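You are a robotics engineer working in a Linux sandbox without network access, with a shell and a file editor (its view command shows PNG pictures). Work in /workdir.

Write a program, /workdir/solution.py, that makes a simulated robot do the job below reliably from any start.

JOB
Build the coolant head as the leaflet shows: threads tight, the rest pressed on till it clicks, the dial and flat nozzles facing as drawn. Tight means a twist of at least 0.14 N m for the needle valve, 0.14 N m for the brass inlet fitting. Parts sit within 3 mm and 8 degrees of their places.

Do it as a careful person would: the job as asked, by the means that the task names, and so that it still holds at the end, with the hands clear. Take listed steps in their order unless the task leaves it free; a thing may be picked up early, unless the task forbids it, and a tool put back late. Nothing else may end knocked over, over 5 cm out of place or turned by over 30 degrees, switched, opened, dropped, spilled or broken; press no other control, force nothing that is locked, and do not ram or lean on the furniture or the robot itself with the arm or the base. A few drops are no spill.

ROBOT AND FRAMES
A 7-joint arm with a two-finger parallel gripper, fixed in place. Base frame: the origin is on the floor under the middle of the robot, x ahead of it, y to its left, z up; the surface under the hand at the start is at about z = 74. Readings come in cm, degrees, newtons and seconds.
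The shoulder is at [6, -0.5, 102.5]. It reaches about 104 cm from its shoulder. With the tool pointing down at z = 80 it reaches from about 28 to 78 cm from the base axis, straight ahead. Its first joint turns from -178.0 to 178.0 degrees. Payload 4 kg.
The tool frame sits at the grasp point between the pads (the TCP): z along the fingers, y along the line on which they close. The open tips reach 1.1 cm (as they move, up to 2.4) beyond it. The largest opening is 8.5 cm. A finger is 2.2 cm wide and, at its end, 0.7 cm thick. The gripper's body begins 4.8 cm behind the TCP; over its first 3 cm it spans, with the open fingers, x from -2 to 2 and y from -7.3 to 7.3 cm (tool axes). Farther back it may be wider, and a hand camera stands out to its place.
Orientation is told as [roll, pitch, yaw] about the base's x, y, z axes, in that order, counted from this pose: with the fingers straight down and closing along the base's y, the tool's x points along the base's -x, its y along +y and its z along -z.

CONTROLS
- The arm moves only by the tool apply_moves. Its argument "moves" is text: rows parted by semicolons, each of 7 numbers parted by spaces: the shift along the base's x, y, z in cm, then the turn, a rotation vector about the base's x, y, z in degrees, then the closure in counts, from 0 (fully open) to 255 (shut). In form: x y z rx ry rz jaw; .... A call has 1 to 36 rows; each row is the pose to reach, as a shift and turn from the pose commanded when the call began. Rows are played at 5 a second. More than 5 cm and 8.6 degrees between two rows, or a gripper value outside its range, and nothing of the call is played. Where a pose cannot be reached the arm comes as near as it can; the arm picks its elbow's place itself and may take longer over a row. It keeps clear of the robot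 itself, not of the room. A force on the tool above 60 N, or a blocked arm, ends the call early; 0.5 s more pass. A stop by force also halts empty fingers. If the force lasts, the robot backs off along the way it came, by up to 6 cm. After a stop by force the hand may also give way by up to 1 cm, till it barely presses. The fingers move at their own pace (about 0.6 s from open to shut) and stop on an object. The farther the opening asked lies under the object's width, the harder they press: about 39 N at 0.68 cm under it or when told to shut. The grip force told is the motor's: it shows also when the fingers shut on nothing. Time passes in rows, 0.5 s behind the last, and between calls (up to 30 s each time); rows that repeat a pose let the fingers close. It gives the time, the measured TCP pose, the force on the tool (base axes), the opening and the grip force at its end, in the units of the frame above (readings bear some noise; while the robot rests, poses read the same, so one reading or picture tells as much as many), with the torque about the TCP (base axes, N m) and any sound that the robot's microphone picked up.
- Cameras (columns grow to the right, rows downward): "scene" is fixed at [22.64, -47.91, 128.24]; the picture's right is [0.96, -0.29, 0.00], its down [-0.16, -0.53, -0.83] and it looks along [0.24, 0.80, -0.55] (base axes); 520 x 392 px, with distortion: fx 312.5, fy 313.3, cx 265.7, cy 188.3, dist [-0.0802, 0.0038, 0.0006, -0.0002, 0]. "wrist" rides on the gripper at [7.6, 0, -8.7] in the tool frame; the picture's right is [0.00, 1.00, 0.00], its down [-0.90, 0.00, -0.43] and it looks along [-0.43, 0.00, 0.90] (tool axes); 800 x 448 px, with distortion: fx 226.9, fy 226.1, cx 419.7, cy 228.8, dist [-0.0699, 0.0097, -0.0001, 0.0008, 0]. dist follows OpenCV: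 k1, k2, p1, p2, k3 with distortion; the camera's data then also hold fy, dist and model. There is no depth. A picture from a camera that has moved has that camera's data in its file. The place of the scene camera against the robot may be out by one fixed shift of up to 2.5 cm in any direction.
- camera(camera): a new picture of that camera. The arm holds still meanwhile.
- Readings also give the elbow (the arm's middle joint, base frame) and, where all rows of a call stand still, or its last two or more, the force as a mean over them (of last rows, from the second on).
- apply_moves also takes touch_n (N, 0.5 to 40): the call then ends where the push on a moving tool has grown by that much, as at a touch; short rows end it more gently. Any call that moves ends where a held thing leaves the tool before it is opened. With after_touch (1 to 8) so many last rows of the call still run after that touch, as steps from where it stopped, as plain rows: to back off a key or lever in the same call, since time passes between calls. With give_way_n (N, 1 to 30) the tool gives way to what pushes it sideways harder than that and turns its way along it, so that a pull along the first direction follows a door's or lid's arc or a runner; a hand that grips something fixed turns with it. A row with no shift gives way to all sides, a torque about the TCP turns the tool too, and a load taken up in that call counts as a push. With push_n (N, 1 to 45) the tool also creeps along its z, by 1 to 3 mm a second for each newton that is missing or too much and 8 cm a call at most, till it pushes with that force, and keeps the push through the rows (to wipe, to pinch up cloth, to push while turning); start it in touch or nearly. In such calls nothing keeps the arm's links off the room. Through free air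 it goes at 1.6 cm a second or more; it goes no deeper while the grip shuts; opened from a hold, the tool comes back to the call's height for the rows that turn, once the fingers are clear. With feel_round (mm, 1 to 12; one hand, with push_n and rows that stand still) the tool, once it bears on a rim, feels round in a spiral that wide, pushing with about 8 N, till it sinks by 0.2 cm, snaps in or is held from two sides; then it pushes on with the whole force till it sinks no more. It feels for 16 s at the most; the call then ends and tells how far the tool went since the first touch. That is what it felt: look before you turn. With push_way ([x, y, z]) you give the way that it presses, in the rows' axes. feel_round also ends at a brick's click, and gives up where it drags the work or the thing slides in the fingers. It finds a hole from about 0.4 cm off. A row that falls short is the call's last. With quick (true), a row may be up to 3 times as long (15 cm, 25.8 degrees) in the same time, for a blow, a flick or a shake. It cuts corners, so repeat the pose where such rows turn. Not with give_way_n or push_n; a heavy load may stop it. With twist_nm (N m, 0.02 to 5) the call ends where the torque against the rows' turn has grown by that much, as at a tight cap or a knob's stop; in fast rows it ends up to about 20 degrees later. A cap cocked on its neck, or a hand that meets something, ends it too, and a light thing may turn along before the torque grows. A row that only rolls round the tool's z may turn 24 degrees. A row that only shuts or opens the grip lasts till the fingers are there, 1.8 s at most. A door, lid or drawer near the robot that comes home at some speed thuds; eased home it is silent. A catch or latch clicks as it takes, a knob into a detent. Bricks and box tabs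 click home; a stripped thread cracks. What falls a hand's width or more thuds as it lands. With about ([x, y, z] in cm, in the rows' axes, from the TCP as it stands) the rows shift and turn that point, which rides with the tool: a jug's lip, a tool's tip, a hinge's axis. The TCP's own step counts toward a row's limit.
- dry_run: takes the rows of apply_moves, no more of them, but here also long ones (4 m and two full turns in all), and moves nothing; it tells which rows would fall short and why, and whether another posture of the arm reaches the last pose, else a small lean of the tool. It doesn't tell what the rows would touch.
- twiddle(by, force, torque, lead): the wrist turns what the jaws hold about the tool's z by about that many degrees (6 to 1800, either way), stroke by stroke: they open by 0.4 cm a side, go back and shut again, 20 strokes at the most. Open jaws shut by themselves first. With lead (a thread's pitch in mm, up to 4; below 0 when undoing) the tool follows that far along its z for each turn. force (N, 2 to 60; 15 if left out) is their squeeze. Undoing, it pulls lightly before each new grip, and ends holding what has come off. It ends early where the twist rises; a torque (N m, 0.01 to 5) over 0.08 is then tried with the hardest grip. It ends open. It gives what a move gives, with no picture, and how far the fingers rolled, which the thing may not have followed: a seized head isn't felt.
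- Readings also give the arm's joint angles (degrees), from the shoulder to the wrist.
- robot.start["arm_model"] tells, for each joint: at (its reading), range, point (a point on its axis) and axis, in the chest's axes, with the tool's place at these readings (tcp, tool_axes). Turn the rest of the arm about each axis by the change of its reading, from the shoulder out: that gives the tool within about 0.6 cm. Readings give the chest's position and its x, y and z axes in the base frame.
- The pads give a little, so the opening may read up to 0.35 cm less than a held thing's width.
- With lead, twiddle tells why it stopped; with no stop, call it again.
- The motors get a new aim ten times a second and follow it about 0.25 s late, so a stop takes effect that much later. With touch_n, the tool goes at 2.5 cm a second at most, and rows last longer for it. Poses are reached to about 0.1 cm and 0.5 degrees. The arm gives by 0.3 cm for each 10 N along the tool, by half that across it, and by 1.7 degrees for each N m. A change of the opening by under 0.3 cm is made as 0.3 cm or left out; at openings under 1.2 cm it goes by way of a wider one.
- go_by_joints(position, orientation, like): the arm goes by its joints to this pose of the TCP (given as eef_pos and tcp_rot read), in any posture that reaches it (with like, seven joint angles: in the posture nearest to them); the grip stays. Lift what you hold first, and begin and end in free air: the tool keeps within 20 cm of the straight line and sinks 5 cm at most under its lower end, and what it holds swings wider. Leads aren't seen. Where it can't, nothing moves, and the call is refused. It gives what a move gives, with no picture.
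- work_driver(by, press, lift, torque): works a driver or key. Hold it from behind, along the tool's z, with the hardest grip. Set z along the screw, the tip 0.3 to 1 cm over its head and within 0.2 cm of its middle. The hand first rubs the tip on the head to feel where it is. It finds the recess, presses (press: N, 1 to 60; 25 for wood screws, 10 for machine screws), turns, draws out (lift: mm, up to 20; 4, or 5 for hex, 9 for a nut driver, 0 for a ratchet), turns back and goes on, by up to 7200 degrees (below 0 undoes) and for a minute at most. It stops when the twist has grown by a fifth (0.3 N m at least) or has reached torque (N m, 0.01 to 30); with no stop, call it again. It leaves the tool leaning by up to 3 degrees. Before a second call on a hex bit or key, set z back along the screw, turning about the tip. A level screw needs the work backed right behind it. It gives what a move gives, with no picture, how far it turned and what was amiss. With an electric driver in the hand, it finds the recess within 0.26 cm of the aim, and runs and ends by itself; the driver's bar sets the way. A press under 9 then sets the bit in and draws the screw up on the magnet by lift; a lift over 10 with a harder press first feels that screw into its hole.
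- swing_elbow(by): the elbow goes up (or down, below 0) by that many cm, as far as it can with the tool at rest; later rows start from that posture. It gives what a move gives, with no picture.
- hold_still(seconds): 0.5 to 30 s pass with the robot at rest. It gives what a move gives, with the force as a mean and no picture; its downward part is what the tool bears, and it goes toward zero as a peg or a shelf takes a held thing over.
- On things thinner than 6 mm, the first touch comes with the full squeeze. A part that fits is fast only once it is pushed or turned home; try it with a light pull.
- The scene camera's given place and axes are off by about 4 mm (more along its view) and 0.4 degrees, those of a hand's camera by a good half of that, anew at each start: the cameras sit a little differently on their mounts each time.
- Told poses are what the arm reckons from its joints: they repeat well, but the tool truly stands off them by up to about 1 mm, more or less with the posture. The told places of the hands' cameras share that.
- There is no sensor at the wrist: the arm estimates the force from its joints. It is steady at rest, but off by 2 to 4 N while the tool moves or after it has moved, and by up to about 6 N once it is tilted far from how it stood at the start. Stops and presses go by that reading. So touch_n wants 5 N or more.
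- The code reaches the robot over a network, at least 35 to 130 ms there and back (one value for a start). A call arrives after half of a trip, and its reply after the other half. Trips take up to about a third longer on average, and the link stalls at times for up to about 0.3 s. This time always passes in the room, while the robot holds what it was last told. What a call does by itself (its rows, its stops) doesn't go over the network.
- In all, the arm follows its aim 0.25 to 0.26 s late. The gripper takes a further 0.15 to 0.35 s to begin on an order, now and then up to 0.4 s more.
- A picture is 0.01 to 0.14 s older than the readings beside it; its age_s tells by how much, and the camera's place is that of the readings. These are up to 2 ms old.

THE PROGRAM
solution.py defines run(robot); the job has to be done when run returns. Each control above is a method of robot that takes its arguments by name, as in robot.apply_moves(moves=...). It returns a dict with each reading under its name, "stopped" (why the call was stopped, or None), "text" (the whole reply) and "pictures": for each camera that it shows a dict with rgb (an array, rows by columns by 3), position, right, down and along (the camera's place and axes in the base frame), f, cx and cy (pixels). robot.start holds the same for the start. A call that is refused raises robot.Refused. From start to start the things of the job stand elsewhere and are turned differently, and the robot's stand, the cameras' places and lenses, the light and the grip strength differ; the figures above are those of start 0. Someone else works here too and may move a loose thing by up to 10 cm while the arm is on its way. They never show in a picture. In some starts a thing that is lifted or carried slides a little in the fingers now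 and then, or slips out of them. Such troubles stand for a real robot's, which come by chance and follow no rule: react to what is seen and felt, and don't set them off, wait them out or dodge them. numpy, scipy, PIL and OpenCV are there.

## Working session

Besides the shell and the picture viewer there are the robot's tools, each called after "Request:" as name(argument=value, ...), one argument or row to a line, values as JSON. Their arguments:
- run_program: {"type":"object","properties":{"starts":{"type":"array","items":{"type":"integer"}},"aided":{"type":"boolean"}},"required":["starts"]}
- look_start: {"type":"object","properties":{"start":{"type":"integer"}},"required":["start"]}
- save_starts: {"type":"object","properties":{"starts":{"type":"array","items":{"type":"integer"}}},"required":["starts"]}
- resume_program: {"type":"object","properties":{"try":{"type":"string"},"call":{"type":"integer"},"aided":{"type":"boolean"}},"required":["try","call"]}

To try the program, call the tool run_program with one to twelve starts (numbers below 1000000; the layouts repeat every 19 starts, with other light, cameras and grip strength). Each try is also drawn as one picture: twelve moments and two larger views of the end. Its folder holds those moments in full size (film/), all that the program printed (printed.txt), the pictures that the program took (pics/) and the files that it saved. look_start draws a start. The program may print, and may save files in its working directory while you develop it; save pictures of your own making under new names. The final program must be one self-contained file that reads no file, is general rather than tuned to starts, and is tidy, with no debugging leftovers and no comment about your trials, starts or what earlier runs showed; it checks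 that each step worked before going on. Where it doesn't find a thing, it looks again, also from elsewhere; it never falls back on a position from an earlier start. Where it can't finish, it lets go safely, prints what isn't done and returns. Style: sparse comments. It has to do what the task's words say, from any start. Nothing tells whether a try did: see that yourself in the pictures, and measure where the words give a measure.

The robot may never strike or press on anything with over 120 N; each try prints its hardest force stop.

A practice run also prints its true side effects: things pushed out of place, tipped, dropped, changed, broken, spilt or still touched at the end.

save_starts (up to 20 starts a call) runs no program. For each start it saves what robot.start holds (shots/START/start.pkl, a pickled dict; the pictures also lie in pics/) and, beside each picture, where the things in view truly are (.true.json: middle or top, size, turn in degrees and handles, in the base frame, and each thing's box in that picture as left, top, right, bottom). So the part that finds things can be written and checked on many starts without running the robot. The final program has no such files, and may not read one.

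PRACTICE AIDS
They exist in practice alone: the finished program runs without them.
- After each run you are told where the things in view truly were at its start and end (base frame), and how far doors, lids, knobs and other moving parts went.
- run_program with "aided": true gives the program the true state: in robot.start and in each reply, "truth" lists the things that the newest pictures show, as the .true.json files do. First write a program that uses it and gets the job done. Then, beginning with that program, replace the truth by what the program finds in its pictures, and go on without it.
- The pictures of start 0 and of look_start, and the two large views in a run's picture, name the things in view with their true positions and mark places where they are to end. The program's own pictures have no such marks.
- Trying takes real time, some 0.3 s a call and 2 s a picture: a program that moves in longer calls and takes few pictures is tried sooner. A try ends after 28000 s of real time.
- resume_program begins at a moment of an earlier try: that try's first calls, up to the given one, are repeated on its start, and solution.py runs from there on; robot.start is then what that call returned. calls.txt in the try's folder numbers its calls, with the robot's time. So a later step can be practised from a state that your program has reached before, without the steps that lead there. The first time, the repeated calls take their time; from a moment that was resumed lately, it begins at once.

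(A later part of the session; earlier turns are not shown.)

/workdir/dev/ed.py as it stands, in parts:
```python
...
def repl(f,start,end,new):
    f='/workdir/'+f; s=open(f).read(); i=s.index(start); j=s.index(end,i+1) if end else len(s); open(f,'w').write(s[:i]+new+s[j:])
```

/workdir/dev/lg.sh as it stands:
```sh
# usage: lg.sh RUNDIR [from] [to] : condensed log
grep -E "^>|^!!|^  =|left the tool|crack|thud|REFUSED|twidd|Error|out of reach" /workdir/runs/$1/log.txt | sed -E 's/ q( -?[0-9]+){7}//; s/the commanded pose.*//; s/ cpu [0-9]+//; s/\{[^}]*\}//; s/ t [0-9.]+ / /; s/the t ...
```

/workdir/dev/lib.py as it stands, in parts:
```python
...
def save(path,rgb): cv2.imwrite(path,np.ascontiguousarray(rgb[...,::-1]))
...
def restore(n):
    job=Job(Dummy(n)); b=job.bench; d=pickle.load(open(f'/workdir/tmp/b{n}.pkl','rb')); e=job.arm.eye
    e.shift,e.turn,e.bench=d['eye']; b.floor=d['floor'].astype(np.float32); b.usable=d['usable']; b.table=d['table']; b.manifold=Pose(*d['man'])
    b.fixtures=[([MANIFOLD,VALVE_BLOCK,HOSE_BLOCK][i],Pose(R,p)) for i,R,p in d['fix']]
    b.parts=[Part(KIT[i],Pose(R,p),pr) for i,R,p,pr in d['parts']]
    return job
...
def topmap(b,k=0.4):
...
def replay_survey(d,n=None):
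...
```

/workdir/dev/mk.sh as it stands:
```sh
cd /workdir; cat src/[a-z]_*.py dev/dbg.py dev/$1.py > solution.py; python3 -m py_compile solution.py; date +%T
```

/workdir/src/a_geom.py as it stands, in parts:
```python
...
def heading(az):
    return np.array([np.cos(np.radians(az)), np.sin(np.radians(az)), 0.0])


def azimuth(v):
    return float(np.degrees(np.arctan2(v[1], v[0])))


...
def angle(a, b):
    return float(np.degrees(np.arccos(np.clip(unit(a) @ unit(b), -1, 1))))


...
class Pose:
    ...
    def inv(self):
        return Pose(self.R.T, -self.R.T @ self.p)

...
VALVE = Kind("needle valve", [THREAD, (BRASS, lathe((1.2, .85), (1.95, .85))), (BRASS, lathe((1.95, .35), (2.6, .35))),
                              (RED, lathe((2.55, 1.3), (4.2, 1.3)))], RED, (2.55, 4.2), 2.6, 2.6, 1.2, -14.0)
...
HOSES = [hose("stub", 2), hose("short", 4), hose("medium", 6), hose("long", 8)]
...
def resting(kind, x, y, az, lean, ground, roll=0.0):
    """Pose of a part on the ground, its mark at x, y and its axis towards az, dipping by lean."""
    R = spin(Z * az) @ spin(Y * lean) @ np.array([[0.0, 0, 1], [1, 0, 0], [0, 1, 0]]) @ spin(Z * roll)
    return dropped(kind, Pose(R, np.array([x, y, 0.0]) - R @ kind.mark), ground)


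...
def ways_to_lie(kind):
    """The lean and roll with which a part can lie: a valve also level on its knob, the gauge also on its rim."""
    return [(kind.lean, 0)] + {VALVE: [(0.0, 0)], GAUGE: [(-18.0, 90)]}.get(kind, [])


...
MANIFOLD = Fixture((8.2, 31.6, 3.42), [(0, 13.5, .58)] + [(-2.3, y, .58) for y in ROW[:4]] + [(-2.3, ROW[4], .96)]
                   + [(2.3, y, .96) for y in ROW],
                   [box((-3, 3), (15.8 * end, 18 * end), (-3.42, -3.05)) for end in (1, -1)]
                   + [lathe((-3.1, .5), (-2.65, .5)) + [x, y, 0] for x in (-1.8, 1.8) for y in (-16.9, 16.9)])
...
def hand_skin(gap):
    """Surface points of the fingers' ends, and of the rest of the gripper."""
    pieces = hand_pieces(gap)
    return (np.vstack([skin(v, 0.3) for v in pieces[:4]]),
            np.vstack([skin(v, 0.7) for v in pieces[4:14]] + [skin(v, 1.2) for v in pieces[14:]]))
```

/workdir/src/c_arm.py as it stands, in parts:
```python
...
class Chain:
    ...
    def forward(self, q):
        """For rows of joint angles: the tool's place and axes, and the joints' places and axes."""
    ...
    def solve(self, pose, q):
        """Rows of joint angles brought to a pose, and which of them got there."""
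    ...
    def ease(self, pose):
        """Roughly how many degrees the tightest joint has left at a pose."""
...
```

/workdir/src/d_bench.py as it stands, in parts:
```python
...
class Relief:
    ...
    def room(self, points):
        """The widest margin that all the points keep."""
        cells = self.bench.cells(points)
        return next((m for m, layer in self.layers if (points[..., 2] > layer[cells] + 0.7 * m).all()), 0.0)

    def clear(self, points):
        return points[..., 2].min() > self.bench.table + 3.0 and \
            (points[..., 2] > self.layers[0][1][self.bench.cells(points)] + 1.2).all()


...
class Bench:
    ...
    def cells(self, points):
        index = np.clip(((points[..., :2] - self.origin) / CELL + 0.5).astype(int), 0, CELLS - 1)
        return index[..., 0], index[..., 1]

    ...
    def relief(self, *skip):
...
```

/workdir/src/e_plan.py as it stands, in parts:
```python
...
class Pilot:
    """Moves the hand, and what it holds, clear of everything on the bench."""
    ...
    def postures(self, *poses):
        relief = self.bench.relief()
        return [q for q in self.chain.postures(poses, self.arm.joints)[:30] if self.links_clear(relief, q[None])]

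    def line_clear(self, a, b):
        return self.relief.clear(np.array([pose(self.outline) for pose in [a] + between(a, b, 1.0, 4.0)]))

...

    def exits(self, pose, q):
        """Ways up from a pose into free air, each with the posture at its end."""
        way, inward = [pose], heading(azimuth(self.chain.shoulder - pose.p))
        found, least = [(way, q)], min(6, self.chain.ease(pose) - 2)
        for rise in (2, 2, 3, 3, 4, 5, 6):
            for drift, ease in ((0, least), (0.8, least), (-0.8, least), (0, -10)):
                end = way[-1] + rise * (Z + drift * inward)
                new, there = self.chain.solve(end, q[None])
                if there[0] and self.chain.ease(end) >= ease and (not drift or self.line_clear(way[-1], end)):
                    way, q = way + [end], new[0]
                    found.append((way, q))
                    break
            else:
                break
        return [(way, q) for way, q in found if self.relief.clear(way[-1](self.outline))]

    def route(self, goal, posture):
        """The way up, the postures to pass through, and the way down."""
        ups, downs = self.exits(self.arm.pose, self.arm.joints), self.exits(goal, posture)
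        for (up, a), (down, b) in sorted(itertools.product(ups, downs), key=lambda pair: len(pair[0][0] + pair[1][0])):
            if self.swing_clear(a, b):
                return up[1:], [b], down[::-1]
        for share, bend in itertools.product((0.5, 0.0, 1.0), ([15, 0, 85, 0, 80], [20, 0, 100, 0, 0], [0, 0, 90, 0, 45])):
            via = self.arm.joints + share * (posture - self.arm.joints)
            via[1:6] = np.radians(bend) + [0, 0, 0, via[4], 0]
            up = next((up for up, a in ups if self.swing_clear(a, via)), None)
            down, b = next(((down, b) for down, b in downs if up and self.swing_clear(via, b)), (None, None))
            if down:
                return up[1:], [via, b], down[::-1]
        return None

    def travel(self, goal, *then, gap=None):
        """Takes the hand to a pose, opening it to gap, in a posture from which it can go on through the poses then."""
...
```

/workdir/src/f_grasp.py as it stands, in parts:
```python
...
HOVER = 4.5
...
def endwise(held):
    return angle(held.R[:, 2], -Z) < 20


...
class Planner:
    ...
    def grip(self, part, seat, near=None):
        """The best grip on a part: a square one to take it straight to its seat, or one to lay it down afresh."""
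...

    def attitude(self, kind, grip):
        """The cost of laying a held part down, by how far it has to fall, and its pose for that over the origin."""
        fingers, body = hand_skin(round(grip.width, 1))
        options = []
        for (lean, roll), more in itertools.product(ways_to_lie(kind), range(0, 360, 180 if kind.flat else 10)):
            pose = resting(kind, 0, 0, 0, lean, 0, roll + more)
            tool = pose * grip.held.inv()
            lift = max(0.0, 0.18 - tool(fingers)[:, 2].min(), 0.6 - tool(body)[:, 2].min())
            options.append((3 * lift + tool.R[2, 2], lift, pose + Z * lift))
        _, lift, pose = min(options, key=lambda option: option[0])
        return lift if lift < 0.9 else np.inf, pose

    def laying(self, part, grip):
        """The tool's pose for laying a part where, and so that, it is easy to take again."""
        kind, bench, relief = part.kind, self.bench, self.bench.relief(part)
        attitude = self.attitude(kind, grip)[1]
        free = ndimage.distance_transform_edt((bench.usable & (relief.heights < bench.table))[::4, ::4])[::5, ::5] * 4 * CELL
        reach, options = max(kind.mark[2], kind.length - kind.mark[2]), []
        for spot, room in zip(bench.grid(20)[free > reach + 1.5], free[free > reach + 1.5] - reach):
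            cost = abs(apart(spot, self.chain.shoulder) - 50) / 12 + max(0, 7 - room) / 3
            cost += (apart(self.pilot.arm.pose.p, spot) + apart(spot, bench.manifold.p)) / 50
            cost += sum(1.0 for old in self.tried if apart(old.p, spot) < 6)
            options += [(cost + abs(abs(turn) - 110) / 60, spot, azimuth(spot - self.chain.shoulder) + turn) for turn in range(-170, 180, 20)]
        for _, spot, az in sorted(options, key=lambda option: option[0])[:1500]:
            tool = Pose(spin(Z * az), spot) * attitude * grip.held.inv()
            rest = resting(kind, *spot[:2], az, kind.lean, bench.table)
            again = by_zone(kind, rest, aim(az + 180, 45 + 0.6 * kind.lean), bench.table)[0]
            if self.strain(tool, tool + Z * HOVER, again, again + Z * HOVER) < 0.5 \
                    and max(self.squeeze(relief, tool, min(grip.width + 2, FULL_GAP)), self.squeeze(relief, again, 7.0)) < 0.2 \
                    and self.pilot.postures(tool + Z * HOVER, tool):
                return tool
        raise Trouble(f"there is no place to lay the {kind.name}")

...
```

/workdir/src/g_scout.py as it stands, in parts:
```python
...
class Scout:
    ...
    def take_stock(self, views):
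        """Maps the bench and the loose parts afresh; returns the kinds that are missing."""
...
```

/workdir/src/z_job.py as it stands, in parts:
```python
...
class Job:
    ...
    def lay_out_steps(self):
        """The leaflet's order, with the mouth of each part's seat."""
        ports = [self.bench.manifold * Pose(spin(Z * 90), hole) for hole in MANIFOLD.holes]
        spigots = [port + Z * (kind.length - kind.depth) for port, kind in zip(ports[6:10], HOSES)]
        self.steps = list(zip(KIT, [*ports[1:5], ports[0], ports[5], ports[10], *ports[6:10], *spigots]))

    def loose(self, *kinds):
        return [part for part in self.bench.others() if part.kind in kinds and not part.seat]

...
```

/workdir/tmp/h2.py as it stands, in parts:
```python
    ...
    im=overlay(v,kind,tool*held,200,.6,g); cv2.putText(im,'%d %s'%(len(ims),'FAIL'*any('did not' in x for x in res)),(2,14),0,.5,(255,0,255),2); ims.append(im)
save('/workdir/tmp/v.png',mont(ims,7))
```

```bash
cd /workdir; cat tmp/p5.py; cat dev/lib.py; cat dev/ed.py; ls runs | tail -30
```

```text
exec(open('/workdir/dev/lib.py').read())
for n in map(int,sys.argv[1:]):
    job=restore(n); b=job.bench; b.table=b.manifold.p[2]-MANIFOLD.height; pl=job.planner; job.lay_out_steps(); out=[]; t=time.time()
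    for kind,seat in job.steps:
        part=job.loose(kind)[0]; s=kind.name[:2]+kind.name.split()[-1][:1]+':'
        if kind in HOSES+NOZZLES[2:]+[STOPPER]:
            part.pose=resting(kind,45,0,0,kind.lean,b.table); g=[g for g in square_grips(part,b.table)][5 if not kind.flat else 2]; part.held=g.held
            job.arm.pose=Pose(job.arm.pose.R,seat.p)
            try:
                p=pl.laying(part,g)*g.held; part.held=None
                part.pose=resting(kind,*p(kind.mark)[:2],azimuth(p.R[:,2]),kind.lean,b.table); part.propped=False
                g=pl.grip(part,seat)
                if not g or not g.square: s+='LOOP'
                else:
                    c,tool,depth=pl.seating(part,g,seat); part.seat=seat; part.pose=tool*g.held-Z*kind.depth
                    s+='t%.0f r%.1f c%.1f'%(angle(g.tool.R[:,2],-Z),g.risk,c)+(' d%.1f'%depth if depth<kind.depth else '')
                    if kind.flat:
                        s+=' y%.0f'%part.askew
                        try: w=pl.from_above(part,3.2); s+='/t%.0f'%angle(w[0].R[:,2],-Z)
                        except Trouble: s+='NOTOP'
            except Trouble as e: s+='NOLAY'
            out.append(s)
        part.held=None; part.seat,part.fast,part.pose=seat,True,seat-Z*kind.depth
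    print(n,round(time.time()-t),*out,flush=True)
import glob,json,sys,pickle,time
for f in sorted(glob.glob('/workdir/src/[a-z]_*.py')): exec(compile(open(f).read(),f,'exec'))
np.set_printoptions(precision=2,suppress=True,linewidth=170)
CT=np.array([[0,1,0],[-.9029,0,-.4299],[-.4299,0,.9029]]).T
def loadpic(path):
    p=json.load(open(path+'.json')); p['rgb']=cv2.imread(path+'.png')[...,::-1].copy(); return p
def loadview(path,eye,gap=8.5):
    p=loadpic(path)
    R=Rotation.from_matrix(np.array([p[k] for k in ('right','down','along')]).T@CT.T).as_matrix()
    return View(p,eye,Pose(R,np.array(p['position'])-R@LENS),gap)
def save(path,rgb): cv2.imwrite(path,np.ascontiguousarray(rgb[...,::-1]))
def mont(ims,c):
    h,w=max(i.shape[0] for i in ims),max(i.shape[1] for i in ims)
    r=(len(ims)+c-1)//c
    o=np.zeros((r*h,c*w,3),np.uint8)
    for k,i in enumerate(ims):
        o[k//c*h:k//c*h+i.shape[0],k%c*w:k%c*w+i.shape[1]]=i
    return o
def overlay(view,kind,pose,size=320,pad=1.0,rgb=None):
    uv=view.project(pose(kind.points)); c=(uv.min(0)+uv.max(0))/2; h=(uv.max(0)-uv.min(0)).max()/2+pad*view.scale(pose.p); k=size/2/h
    M=np.array([[k,0,size/2-k*c[0]],[0,k,size/2-k*c[1]]])
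    im=cv2.warpAffine(view.rgb if rgb is None else rgb,M,(size,size),flags=cv2.INTER_CUBIC)
    for _,v in kind.pieces:
        cv2.polylines(im,[cv2.convexHull(np.round(((view.project(pose(v))-c)*k+size/2)*16).astype(np.int32))],True,(0,255,0),1,cv2.LINE_AA,4)
    return im
def truth(s):
    T={}
    for c in ('scene','wrist'):
        for t in json.load(open(f'/workdir/shots/{s%19}/pics/000_{c}.true.json'))['things']: T[(t['name'],tuple(t['centre']))]=t
    return list(T.values())
def folder(n): return [d for d in sorted(glob.glob(f'/workdir/runs/01[567]_start{n}'))][-1]
class Dummy:
    class Refused(Exception): pass
    def __init__(s,n): s.start=pickle.load(open(f'/workdir/shots/{n%19}/start.pkl','rb'))
def survey_views(n,job):
    F=[f[:-4] for f in sorted(glob.glob(folder(n)+'/pics/*_wrist.png')) if not f.split('/')[-1].startswith('000')]
    return [loadview(f,job.arm.eye) for f in F]
def tname(kind): return {'inlet fitting':'inlet','stopper':'stopper'}.get(kind.name,kind.name.replace(' hose',' coolant hose'))
def restore(n):
    job=Job(Dummy(n)); b=job.bench; d=pickle.load(open(f'/workdir/tmp/b{n}.pkl','rb')); e=job.arm.eye
    e.shift,e.turn,e.bench=d['eye']; b.floor=d['floor'].astype(np.float32); b.usable=d['usable']; b.table=d['table']; b.manifold=Pose(*d['man'])
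    b.fixtures=[([MANIFOLD,VALVE_BLOCK,HOSE_BLOCK][i],Pose(R,p)) for i,R,p in d['fix']]
    b.parts=[Part(KIT[i],Pose(R,p),pr) for i,R,p,pr in d['parts']]
    return job
def tint(view):
    pal=np.array([[255,0,0],[220,220,0],[255,130,0],[0,80,255],[160,0,200],[255,255,255],[50,50,50]],np.float32)
    return np.clip(view.maps@pal,0,255).astype(np.uint8)
def topmap(b,k=0.4):
    h=b.relief().heights-b.table
    im=cv2.applyColorMap(np.clip(h/30*255,0,255).astype(np.uint8),cv2.COLORMAP_JET)[...,::-1].copy()
    im[h<-1]=(90,90,90); im[(h<-1)&b.usable]=(200,190,170)
    for p in b.others():
        a,c=[tuple(int(v) for v in b.cells(p.pose(Z*z))[::-1]) for z in (p.kind.length,0)]
        cv2.circle(im,c,4,(255,0,255),-1)
    for r in (50,70,90): cv2.circle(im,(750,750),int(r/CELL),(0,0,0),1)
    im=im[750:1500,150:1400][::-1,::-1]
    return cv2.resize(im,None,fx=k,fy=k,interpolation=cv2.INTER_AREA)
def replay_survey(d,n=None):
    s=int(d.split('start')[-1]); d='/workdir/runs/'+d; job=Job(Dummy(s)); b=job.bench
    n=n or int(re.search(r'stock (\d+)',open(d+'/log.txt').read())[1])
    F=sorted(glob.glob(d+'/pics/*_wrist.png'),key=lambda f:int(f.split('/')[-1].split('_')[0]))[1:]
    views=[loadview(f[:-4],job.arm.eye) for f in F[:n]]
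    for v in views:
        if not b.manifold: b.find_manifold(v)
    b.calibrate(views); job.arm.eye.learn_bench(views)
    return job,views,F
def sub(f,a,b,n=1):
    f='/workdir/'+f; s=open(f).read(); assert s.count(a)>=1,(f,a); assert n==0 or s.count(a)==1,('many',f,a); open(f,'w').write(s.replace(a,b))
def repl(f,start,end,new):
    f='/workdir/'+f; s=open(f).read(); i=s.index(start); j=s.index(end,i+1) if end else len(s); open(f,'w').write(s[:i]+new+s[j:])
020_start39
020_start40
020_start41
020_start42
020_start43
021_start43
022_start43
023_start43
024_start44
024_start45
024_start46
025_start45
026_start47
026_start48
026_start49
026_start50
026_start51
026_start52
027_start48
027_start52
028_start48
028_start51
028_start52
029_start53
029_start54
029_start55
029_start56
030_start53
030_start54
030_start57
```

```bash
cd /workdir; cat > tmp/e.py <<'EOF'
exec(open('/workdir/dev/ed.py').read())
repl('src/f_grasp.py','    def attitude(self','    def laying(self','''    def attitude(self, kind, grip):
        """The cost of laying a held part down, by how far it has to fall, and its pose for that over the origin."""
        fingers, body = hand_skin(round(grip.width, 1))
        options = []
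        for (lean, roll), more, slope in itertools.product(ways_to_lie(kind), range(0, 360, 180 if kind.flat else 10),
                                                           (15, 25, 35, 45) if endwise(grip.held) else (0,)):
            pose = resting(kind, 0, 0, 0, lean - slope, 0, roll + more)
            tool = pose * grip.held.inv()
            lift = max(0.0, 0.18 - tool(fingers)[:, 2].min(), 0.6 - tool(body)[:, 2].min())
            fall = lift + kind.length / 2 * np.sin(np.radians(slope))
            options.append((2 * lift + fall + tool.R[2, 2], fall, pose + Z * lift))
        _, fall, pose = min(options, key=lambda option: option[0])
        return fall if fall < 0.9 else np.inf, pose

''')
EOF
python3 tmp/e.py; cat > tmp/p6.py <<'EOF'
exec(open('/workdir/dev/lib.py').read())
for n in map(int,sys.argv[1:]):
    job=restore(n); b=job.bench; b.table=b.manifold.p[2]-MANIFOLD.height; pl=job.planner; job.lay_out_steps(); out=[]; t=time.time()
    for kind,seat in job.steps:
        part=job.loose(kind)[0]; s=kind.name[:2]+':'
        if kind in HOSES and not part.lying:
            g=pl.grip(part,seat); part.held=g.held; job.arm.pose=Pose(job.arm.pose.R,seat.p)
            s+='t%.0f '%angle(g.tool.R[:,2],-Z)
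            try:
                tool=pl.laying(part,g); p=tool*g.held
                s+='tool%.0f h%.1f end%.1f'%(angle(tool.R[:,2],-Z),tool.p[2]-b.table,p(kind.points)[:,2].min()-b.table)
            except Trouble as e: s+='NOLAY'
            out.append(s)
        part.held=None; part.seat,part.fast,part.pose=seat,True,seat-Z*kind.depth
    print(n,round(time.time()-t),*out,sep=' | ',flush=True)
EOF
(python3 tmp/p6.py 19 20 21 22 23 24 25 26 27 > tmp/o1.txt 2>&1 &  python3 tmp/p6.py 28 29 30 31 32 33 34 35 36 37 > tmp/o2.txt 2>&1; wait); cat tmp/o1.txt tmp/o2.txt
```

```text
19 | 5 | sh:t15 tool50 h4.3 end0.0 | me:t0 tool65 h5.2 end0.0 | lo:t0 tool75 h4.2 end0.0
20 | 5 | sh:t15 tool50 h4.3 end0.0 | me:t0 tool65 h5.2 end0.0 | lo:t0 tool75 h4.2 end0.0
21 | 5 | sh:t15 tool50 h4.3 end0.0 | me:t0 tool65 h5.2 end0.0 | lo:t0 tool75 h4.2 end0.0
22 | 6 | sh:t15 tool50 h4.3 end0.0 | me:t15 NOLAY | lo:t0 tool75 h4.2 end0.0
23 | 5 | sh:t15 tool50 h4.3 end0.0 | me:t0 tool65 h5.2 end0.0 | lo:t0 tool75 h4.2 end0.0
24 | 4 | sh:t15 tool50 h4.3 end0.0 | me:t15 NOLAY | lo:t15 tool60 h4.6 end0.0
25 | 4 | sh:t15 tool50 h4.3 end0.0 | me:t0 tool65 h5.2 end0.0 | lo:t0 tool75 h4.2 end0.0
26 | 5 | sh:t15 tool50 h4.3 end0.0 | me:t0 tool65 h5.2 end0.0 | lo:t0 tool75 h4.2 end0.0
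27 | 5 | sh:t15 tool50 h4.3 end0.0 | me:t0 tool65 h5.2 end0.0 | lo:t0 tool75 h4.2 end0.0
28 | 3 | sh:t15 tool50 h4.3 end0.0 | me:t15 tool64 h3.7 end0.0 | lo:t15 tool60 h4.6 end0.0
29 | 5 | sh:t15 tool50 h4.3 end0.0 | me:t0 tool65 h5.2 end0.0 | lo:t0 tool75 h4.2 end0.0
30 | 4 | sh:t15 tool50 h4.3 end0.0 | me:t0 tool65 h5.2 end0.0 | lo:t0 tool75 h4.2 end0.0
31 | 4 | sh:t15 tool50 h4.3 end0.0 | me:t0 tool65 h5.2 end0.0 | lo:t0 tool75 h4.2 end0.0
32 | 5 | sh:t15 tool50 h4.3 end0.0 | me:t0 tool65 h5.2 end0.0 | lo:t0 tool75 h4.2 end0.0
33 | 5 | sh:t15 tool50 h4.3 end0.0 | me:t0 tool65 h5.2 end0.0 | lo:t0 tool75 h4.2 end0.0
34 | 5 | sh:t15 tool50 h4.3 end0.0 | me:t0 tool65 h5.2 end0.0 | lo:t0 tool75 h4.2 end0.0
35 | 5 | sh:t15 tool50 h4.3 end0.0 | me:t0 tool65 h5.2 end0.0 | lo:t0 tool75 h4.2 end0.0
36 | 5 | sh:t15 tool50 h4.3 end0.0 | me:t0 tool65 h5.2 end0.0 | lo:t0 tool75 h4.2 end0.0
37 | 5 | sh:t15 tool50 h4.3 end0.0 | me:t0 tool65 h5.2 end0.0 | lo:t0 tool75 h4.2 end0.0
```

```bash
cd /workdir; cat > tmp/e.py <<'EOF'
exec(open('/workdir/dev/ed.py').read())
repl('src/f_grasp.py','    def attitude(self','    def laying(self','''    def attitude(self, kind, grip):
        """The cost of laying a held part down, by how far it has to fall, and its pose for that over the origin."""
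        fingers, body = hand_skin(round(grip.width, 1))
        options, slope = [], 25 * endwise(grip.held)
        for (lean, roll), more in itertools.product(ways_to_lie(kind), range(0, 360, 180 if kind.flat else 10)):
            pose = resting(kind, 0, 0, 0, lean - slope, 0, roll + more)
            tool = pose * grip.held.inv()
            lift = max(0.0, 0.18 - tool(fingers)[:, 2].min(), 0.6 - tool(body)[:, 2].min())
            options.append((3 * lift + tool.R[2, 2], lift, pose + Z * lift))
        _, lift, pose = min(options, key=lambda option: option[0])
        return lift if lift < 0.9 and not slope else np.inf, pose

''')
EOF
python3 tmp/e.py; (python3 tmp/p6.py 19 20 21 22 23 24 25 26 27 > tmp/o1.txt 2>&1 &  python3 tmp/p6.py 28 29 30 31 32 33 34 35 36 37 > tmp/o2.txt 2>&1; wait); cat tmp/o1.txt tmp/o2.txt; sh dev/lg.sh 030_start53 1 40
```

```text
19 | 4 | sh:t15 tool50 h4.3 end0.0 | me:t0 tool65 h5.2 end0.0 | lo:t0 tool65 h6.5 end0.0
20 | 4 | sh:t15 tool50 h4.3 end0.0 | me:t0 tool65 h5.2 end0.0 | lo:t0 tool65 h6.5 end0.0
21 | 4 | sh:t15 tool50 h4.3 end0.0 | me:t0 tool65 h5.2 end0.0 | lo:t0 tool65 h6.5 end0.0
22 | 5 | sh:t15 tool50 h4.3 end0.0 | me:t15 tool50 h5.5 end0.0 | lo:t0 tool65 h6.5 end0.0
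23 | 5 | sh:t15 tool50 h4.3 end0.0 | me:t0 tool65 h5.2 end0.0 | lo:t0 tool65 h6.5 end0.0
24 | 3 | sh:t15 tool50 h4.3 end0.0 | me:t15 tool50 h5.5 end0.0 | lo:t15 tool50 h6.7 end0.0
25 | 4 | sh:t15 tool50 h4.3 end0.0 | me:t0 tool65 h5.2 end0.0 | lo:t0 tool65 h6.5 end0.0
26 | 4 | sh:t15 tool50 h4.3 end0.0 | me:t0 tool65 h5.2 end0.0 | lo:t0 tool65 h6.5 end0.0
27 | 4 | sh:t15 tool50 h4.3 end0.0 | me:t0 tool65 h5.2 end0.0 | lo:t0 tool65 h6.5 end0.0
28 | 2 | sh:t15 tool50 h4.3 end0.0 | me:t15 tool50 h5.5 end0.0 | lo:t15 tool50 h6.7 end0.0
29 | 4 | sh:t15 tool50 h4.3 end0.0 | me:t0 tool65 h5.2 end0.0 | lo:t0 tool65 h6.5 end0.0
30 | 4 | sh:t15 tool50 h4.3 end0.0 | me:t0 tool65 h5.2 end0.0 | lo:t0 tool65 h6.5 end0.0
31 | 4 | sh:t15 tool50 h4.3 end0.0 | me:t0 tool65 h5.2 end0.0 | lo:t0 tool65 h6.5 end0.0
32 | 4 | sh:t15 tool50 h4.3 end0.0 | me:t0 tool65 h5.2 end0.0 | lo:t0 tool65 h6.5 end0.0
33 | 5 | sh:t15 tool50 h4.3 end0.0 | me:t0 tool65 h5.2 end0.0 | lo:t0 tool65 h6.5 end0.0
34 | 5 | sh:t15 tool50 h4.3 end0.0 | me:t0 tool65 h5.2 end0.0 | lo:t0 tool65 h6.5 end0.0
35 | 4 | sh:t15 tool50 h4.3 end0.0 | me:t0 tool65 h5.2 end0.0 | lo:t0 tool65 h6.5 end0.0
36 | 4 | sh:t15 tool50 h4.3 end0.0 | me:t0 tool65 h5.2 end0.0 | lo:t0 tool65 h6.5 end0.0
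37 | 4 | sh:t15 tool50 h4.3 end0.0 | me:t0 tool65 h5.2 end0.0 | lo:t0 tool65 h6.5 end0.0
> survey
> take_stock 
 = stock 14 missing [] table 73.98 
> move_aside stub hose G(r1.3 c0.0 t0 w6.8 o8.5 sq0)
> take stub hose G(r1.3 c0.0 t0 w6.8 o8.5 sq0)
 = refit 0 stub hose like 0.97 sight 0.96 moved [-0.01 -0.09 0. ] turn 0.9 
> lay_down
> take valve G(r0.1 c0.9 t28 w2.6 o5.0 sq1)
 = refit 1 valve like 0.97 sight 1.00 moved [-0.08 -0.03 0. ] turn 0.5 
 = inhand 2 valve like 0.88 -> 0.93 (0.93) lat 0.15 ax 0.12 turn 0.2
 = letgo end [-0.08 0.04 -0.84]
> fasten valve
 = refit 3 valve like 0.98 sight 0.68 moved [ 0.01 -0.02 0. ] turn 3.6 
 #86 twidd p 49.23 23.09 81.12 gap 3.84 roll: 143.0 strokes: 3 stopped: TIGHT
> take valve G(r0.1 c0.4 t40 w2.6 o5.0 sq0)
!! take there is no clear way for the hand
> take valve G(r0.6 c0.1 t20 w2.6 o4.2 sq0)
!! take there is no clear way for the hand
> take valve G(r1.0 c0.1 t20 w4.5 o6.9 sq0)
 = refit 4 valve like 0.96 sight 1.00 moved [0.05 0.01 0. ] turn 1.5 
> lay_down
> take valve G(r0.0 c0.8 t45 w2.6 o5.0 sq1)
 = leans 0.900 0.965
 = refit 5 valve like 0.97 sight 1.00 moved [-0.34 -0.36 -0.16] turn 24.2 
 = inhand 6 valve like 0.88 -> 0.91 (0.92) lat 0.00 ax 0.14 turn 1.2
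 = push 10 feel lat -0.04 rad -0.18 dz -0.76 held Fz 2.7 sunk 0.78
 = letgo end [-0.03 -0.12 -0.78]
> fasten valve
 = refit 7 valve like 0.97 sight 0.67 moved [ 0.03 -0.04 0. ] turn 2.9 
 #140 twidd p 49.23 17.78 81.26 gap 3.84 roll: 144.0 strokes: 3 stopped: TIGHT
> take valve G(r1.0 c0.1 t20 w4.5 o6.9 sq0)
 = refit 8 valve like 0.98 sight 1.00 moved [ 0.03 -0.07 0. ] turn 0.1 
> lay_down
> take valve G(r0.0 c0.9 t45 w2.6 o5.0 sq1)
 = refit 9 valve like 0.97 sight 1.00 moved [-0.24 -0.06 0. ] turn 19.2 
 = inhand 10 valve like 0.87 -> 0.88 (0.88) lat 0.01 ax 0.09 turn 0.9
 = push 10 feel lat 0.03 rad -0.17 dz -0.78 held Fz 1.7 sunk 0.76
 = letgo end [-0.04 -0.14 -0.76]
> fasten valve
 = refit 11 valve like 0.97 sight 0.68 moved [ 0.02 -0.04 0. ] turn 3.6 
```

```bash
cd /workdir; grep -n -B8 -A8 "no clear way" runs/030_start53/log.txt | cut -c1-220 | head -60; sed -n 1,30p runs/030_start53/log.txt | tail -5 | cut -c1-200; grep -A16 "= stock" runs/030_start53/log.txt | head -17
```

```text
111-   #82 apply 3r [0 0 0 0 0 0 131]  t 172.2 p 49.3 23.18 86.01 q 26 36 -2 93 2 51 1 F 0.5 1.1 1.1 gap 4.12
112-   #83 apply 1r [0 -0 0 -0 -0 3.63 131]  t 173.0 p 49.3 23.2 86.03 q 26 36 -3 93 2 51 4 F -0.9 -0.2 0.2 gap 4.12
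113-   #84 apply 9r [0 0 -4.5 -0 0 0 131] {'touch_n': 8} t 175.4 p 49.35 23.18 81.59 q 26 40 -3 95 3 45 3 F 0.3 -0.9 2.0 gap 4.12
114-   #85 twidd {'by': 1800, 'force': 15, 'torque': 0.3, 'lead': 1.5} t 238.8 p 49.2 23.11 81.24 q 57 48 48 98 -43 55 -168 F 0.6 -0.8 0.7 gap 3.84 fingers rolled: 930.0 strokes: 6
115-   #86 twidd {'by': 1800, 'force': 15, 'torque': 0.3, 'lead': 1.5} t 264.9 p 49.23 23.09 81.12 q 45 42 27 97 -25 47 -100 F 0.0 0.9 -0.5 gap 3.84 fingers rolled: 143.0 strokes: 3 stopped: the twist at the wrist rose t
116-   #87 apply 3r [0 0 0 0 0 0 131]  t 266.1 p 49.22 23.09 81.12 q 45 42 27 97 -25 47 -100 F 0.1 0.9 -0.4 gap 4.17
117-   #88 apply 4r [0 0 4.5 0 0 0 131]  t 267.4 p 49.2 23.07 85.58 q 46 38 29 95 -23 53 -102 F 0.1 -0.4 2.0 gap 4.17
118-> take needle valve  G(r0.1 c0.4 t40 w2.6 o5.0 sq0) cpu 44
119:!! take there is no clear way for the hand
120-> back_off cpu 44
121-> take needle valve  G(r0.6 c0.1 t20 w2.6 o4.2 sq0) cpu 46
122:!! take there is no clear way for the hand
123-> back_off cpu 46
124-> take needle valve  G(r1.0 c0.1 t20 w4.5 o6.9 sq0) cpu 48
125-   #89 apply 3r [0 0 0 0 0 0 30]  t 275.2 p 49.19 23.06 85.61 q 46 38 29 95 -23 53 -102 F 0.1 -0.9 1.9 gap 7.56
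126-   #90 go_by dq 1 t 278.4 p 69.11 32.61 81.12 q 39 56 27 69 -38 43 -146 F -1.7 -2.0 1.4 gap 7.56
127-   #91 camera
128-  = refit 4 needle valve like 0.96 sight 1.00 mid [69.32 32.94 75.13] moved [0.05 0.01 0.  ] turn 1.5 
129-   #92 apply 3r [0 0 0 0 0 0 50]  t 280.8 p 69.18 32.7 81.1 q 39 56 27 69 -38 43 -146 F -0.1 -2.2 -0.2 gap 6.83
130-   #93 apply 1r [0.03 -0.02 -0 -0 -0 1.51 50]  t 281.6 p 69.19 32.65 81.07 q 38 56 26 69 -38 43 -144 F 0.1 -0.9 -0.2 gap 6.83
   #25 go_by dq 1 t 45.6 p 50.64 7.91 98.22 q 12 20 3 94 -1 63 -60 F -0.5 0.4 1.5 gap 8.51
   #26 go_by dq 2 t 48.1 p 48.37 -8.38 100.37 q -8 14 4 98 -1 61 -30 F 0.0 -0.6 0.1 gap 8.51
   #27 go_by dq 0 t 50.5 p 40.66 -22.04 102.15 q -31 9 2 103 0 59 0 F 1.0 -0.5 1.6 gap 8.51
   #28 camera
   #29 go_by dq 1 t 52.4 p 46.78 -4.52 102.12 q -8 9 -2 102 1 59 0 F 1.0 -1.3 1.0 gap 8.51
  = stock 14 missing [] table 73.98 
      short hose [62.1  -4.74 79.63]  
      long hose [62.1  -9.54 82.53]  
      medium hose [ 62.09 -19.14  81.08]  
      stub hose [57.43 -1.23 75.01]  
      needle valve [54.24 58.01 75.13]  
      needle valve [69.29 32.96 75.13]  
      needle valve [49.81 34.18 75.28] propped 
      needle valve [63.56 46.64 75.13]  
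      pressure gauge [64.45 28.14 75.08]  
      inlet fitting [41.54 35.81 75.28]  
      stopper [33.84 36.85 74.98]  
      round nozzle [ 71.73 -19.69  74.87]  
      needle nozzle [60.43 19.33 74.71]  
      fan nozzle [ 44.4  -10.88  74.8 ]  
      flat nozzle [ 43.81 -22.07  74.8 ] 
> move_aside stub hose G(r1.3 c0.0 t0 w6.8 o8.5 sq0) cpu 36
```

```bash
cd /workdir; cat > tmp/p7.py <<'EOF'
exec(open('/workdir/dev/lib.py').read())
job,views,F=replay_survey('030_start53'); b=job.bench; job.scout.take_stock(views); job.lay_out_steps(); pl=job.planner; arm=job.arm; P=job.pilot
kind,seat=job.steps[0]
V=job.loose(VALVE); grips={p:pl.grip(p,seat) for p in V}
for p,g in grips.items(): print(p.middle,g.risk,g.square,angle(g.tool.R[:,2],-Z))
p=min(V,key=lambda p:grips[p].risk+(not grips[p].square)); p.seat,p.fast,p.pose=seat,True,seat-Z*kind.depth
arm.joints=np.radians([46,38,29,95,-23,53,-102]); pp,R=arm.chain.forward(arm.joints[None])[:2]; arm.pose=arm.goal=Pose(R[0],pp[0]); arm.gap=4.17
kind,seat=job.steps[1]
V=job.loose(VALVE); grips={p:pl.grip(p,seat) for p in V}
for p,g in grips.items(): print(p.middle,g.risk,g.square,angle(g.tool.R[:,2],-Z))
p=min(V,key=lambda p:grips[p].risk+(not grips[p].square)); g=grips[p]
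print(g.tool.p,g.tool.R[:,2])
Pilot.follow=lambda s,*a: print('follow',[len(x) for x in a[:3]]) or True
try: P.travel(g.tool+Z*HOVER,g.tool,gap=7.5)
except Trouble as e: print(e)
goal=g.tool+Z*HOVER
qs=P.postures(goal,g.tool); print(np.degrees(qs[:6]).round())
print('ups',[len(w) for w,q in P.exits(arm.pose,arm.joints)])
print('downs',[len(w) for w,q in P.exits(goal,qs[0])])
for h in (0,2,5,10,15,20,25):
    pts=(goal+Z*h)(P.outline); hh=P.relief.layers[0][1][b.cells(pts)]; k=np.argmin(pts[:,2]-hh); print(h,pts[k],hh[k],arm.chain.ease(goal+Z*h))
save('/workdir/tmp/v.png',topmap(b,.7))
EOF
python3 tmp/p7.py
```

```text
[54.24 58.01 75.13] 0.1 True 27.999999999999996
[69.29 32.96 75.13] 0.4058903026122429 False 19.999999999999993
[49.81 34.18 75.28] 1.3389089369076062 False 19.999999999999993
[63.56 46.64 75.13] 0.9908752498876873 False 19.999999999999993
[69.29 32.96 75.13] 0.4058903026122429 False 19.999999999999993
[49.81 34.18 75.28] 1.3389089369076062 False 19.999999999999993
[63.56 46.64 75.13] 0.9908752498876873 False 19.999999999999993
[69.7  32.38 76.81] [ 0.2  -0.28 -0.94]
there is no clear way for the hand
[[36. 71.  4. 30. 17. 79. 88.]
 [36. 71.  4. 30. 17. 79. 88.]
 [36. 71.  4. 30. 16. 79. 88.]
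 [36. 71.  3. 30. 18. 79. 87.]
 [37. 71.  5. 30. 15. 79. 88.]
 [37. 71.  7. 30. 14. 79. 89.]]
ups [1, 2, 3, 4, 5, 6, 7, 8]
downs []
0 [74.08 33.96 80.2 ] 103.977196 25.483461234293912
2 [74.08 33.96 82.2 ] 103.977196 23.59803691234582
5 [74.08 33.96 85.2 ] 103.977196 19.680900931585875
10 [74.08 33.96 90.2 ] 103.977196 8.317324810633371
15 [74.08 33.96 95.2 ] 103.977196 -99.0
20 [ 74.08  33.96 100.2 ] 103.977196 -99.0
25 [ 74.08  33.96 105.2 ] 103.977196 -99.0
```

View /workdir/tmp/v.png

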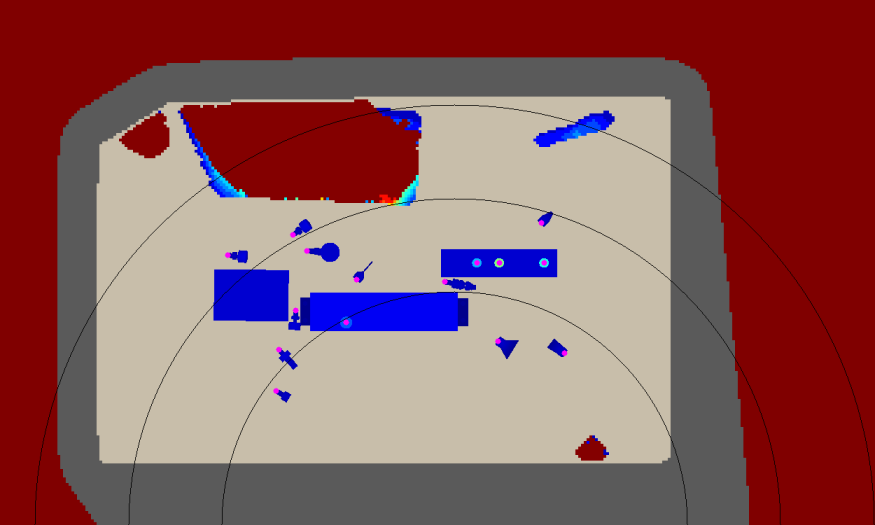

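```bash
cd /workdir; cat > tmp/e.py <<'EOF'
exec(open('/workdir/dev/ed.py').read())
repl('src/e_plan.py','    def exits(self','    def route(self','''    def exits(self, pose, q):
        """Ways up from a pose into free air, each with the posture at its end. They slant beside something tall."""
        way, inward = [pose], heading(azimuth(self.chain.shoulder - pose.p))
        found, least = [(way, q)], min(6, self.chain.ease(pose) - 2)
        for rise in (2, 2, 3, 3, 4, 5, 6):
            beside = not self.relief.clear(np.maximum(way[-1](self.outline), [-np.inf, -np.inf, self.bench.table + 24]))
            for drift, ease in ((0, least), (0.8, least), (-0.8, least), (0, -10))[beside:]:
                end = way[-1] + rise * (Z + drift * inward)
                new, there = self.chain.solve(end, q[None])
                free = not drift or (self.relief.room(end(self.outline)) > 0.4 if beside else self.line_clear(way[-1], end))
                if free and there[0] and self.chain.ease(end) >= ease:
                    way, q = way + [end], new[0]
                    found.append((way, q))
                    break
            else:
                break
        return [(way, q) for way, q in found if self.relief.clear(way[-1](self.outline))]

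''')
EOF
python3 tmp/e.py; python3 tmp/p7.py | tail -18 | head -12
```

```text
[63.56 46.64 75.13] 0.9908752498876873 False 19.999999999999993
[69.7  32.38 76.81] [ 0.2  -0.28 -0.94]
follow [0, 1, 2]
[[36. 71.  4. 30. 17. 79. 88.]
 [36. 71.  4. 30. 17. 79. 88.]
 [36. 71.  4. 30. 16. 79. 88.]
 [36. 71.  3. 30. 18. 79. 87.]
 [37. 71.  5. 30. 15. 79. 88.]
 [37. 71.  7. 30. 14. 79. 89.]]
ups [1, 2, 3, 4, 5, 6, 7, 8]
downs [2, 3, 4, 5, 6, 7, 8]
0 [74.08 33.96 80.2 ] 103.977196 25.483461234293912
```

```bash
cd /workdir; sh dev/mk.sh j1; cat src/[a-z]_*.py > tmp/final.py; python3 - <<'EOF'
import ast,re,collections
s=open('/workdir/tmp/final.py').read(); t=ast.parse(s)
names=collections.Counter(re.findall(r'[A-Za-z_][A-Za-z_0-9]*',s))
defs=set()
for n in ast.walk(t):
    if isinstance(n,(ast.FunctionDef,ast.ClassDef)): defs.add(n.name)
    if isinstance(n,ast.Name) and isinstance(n.ctx,ast.Store): defs.add(n.id)
    if isinstance(n,ast.Attribute) and isinstance(n.ctx,ast.Store): defs.add(n.attr)
    if isinstance(n,ast.alias): defs.add((n.asname or n.name).split('.')[0])
    if isinstance(n,ast.arg): defs.add(n.arg)
print([d for d in defs if names[d]<2])
# unused locals / args
for f in ast.walk(t):
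    if isinstance(f,ast.FunctionDef):
        st={n.id for n in ast.walk(f) if isinstance(n,ast.Name) and isinstance(n.ctx,ast.Store)}|{a.arg for a in f.args.args}
        ld={n.id for n in ast.walk(f) if isinstance(n,ast.Name) and isinstance(n.ctx,ast.Load)}
        u=st-ld-{'_','self'}
        if u: print(f.name,u)
print(max(len(l) for l in s.split('\n')), sum(len(l)>130 for l in s.split('\n')))
EOF
```

```text
21:32:04
['__call__', '__add__', '__sub__', 'run', '__mul__']
142 20
```

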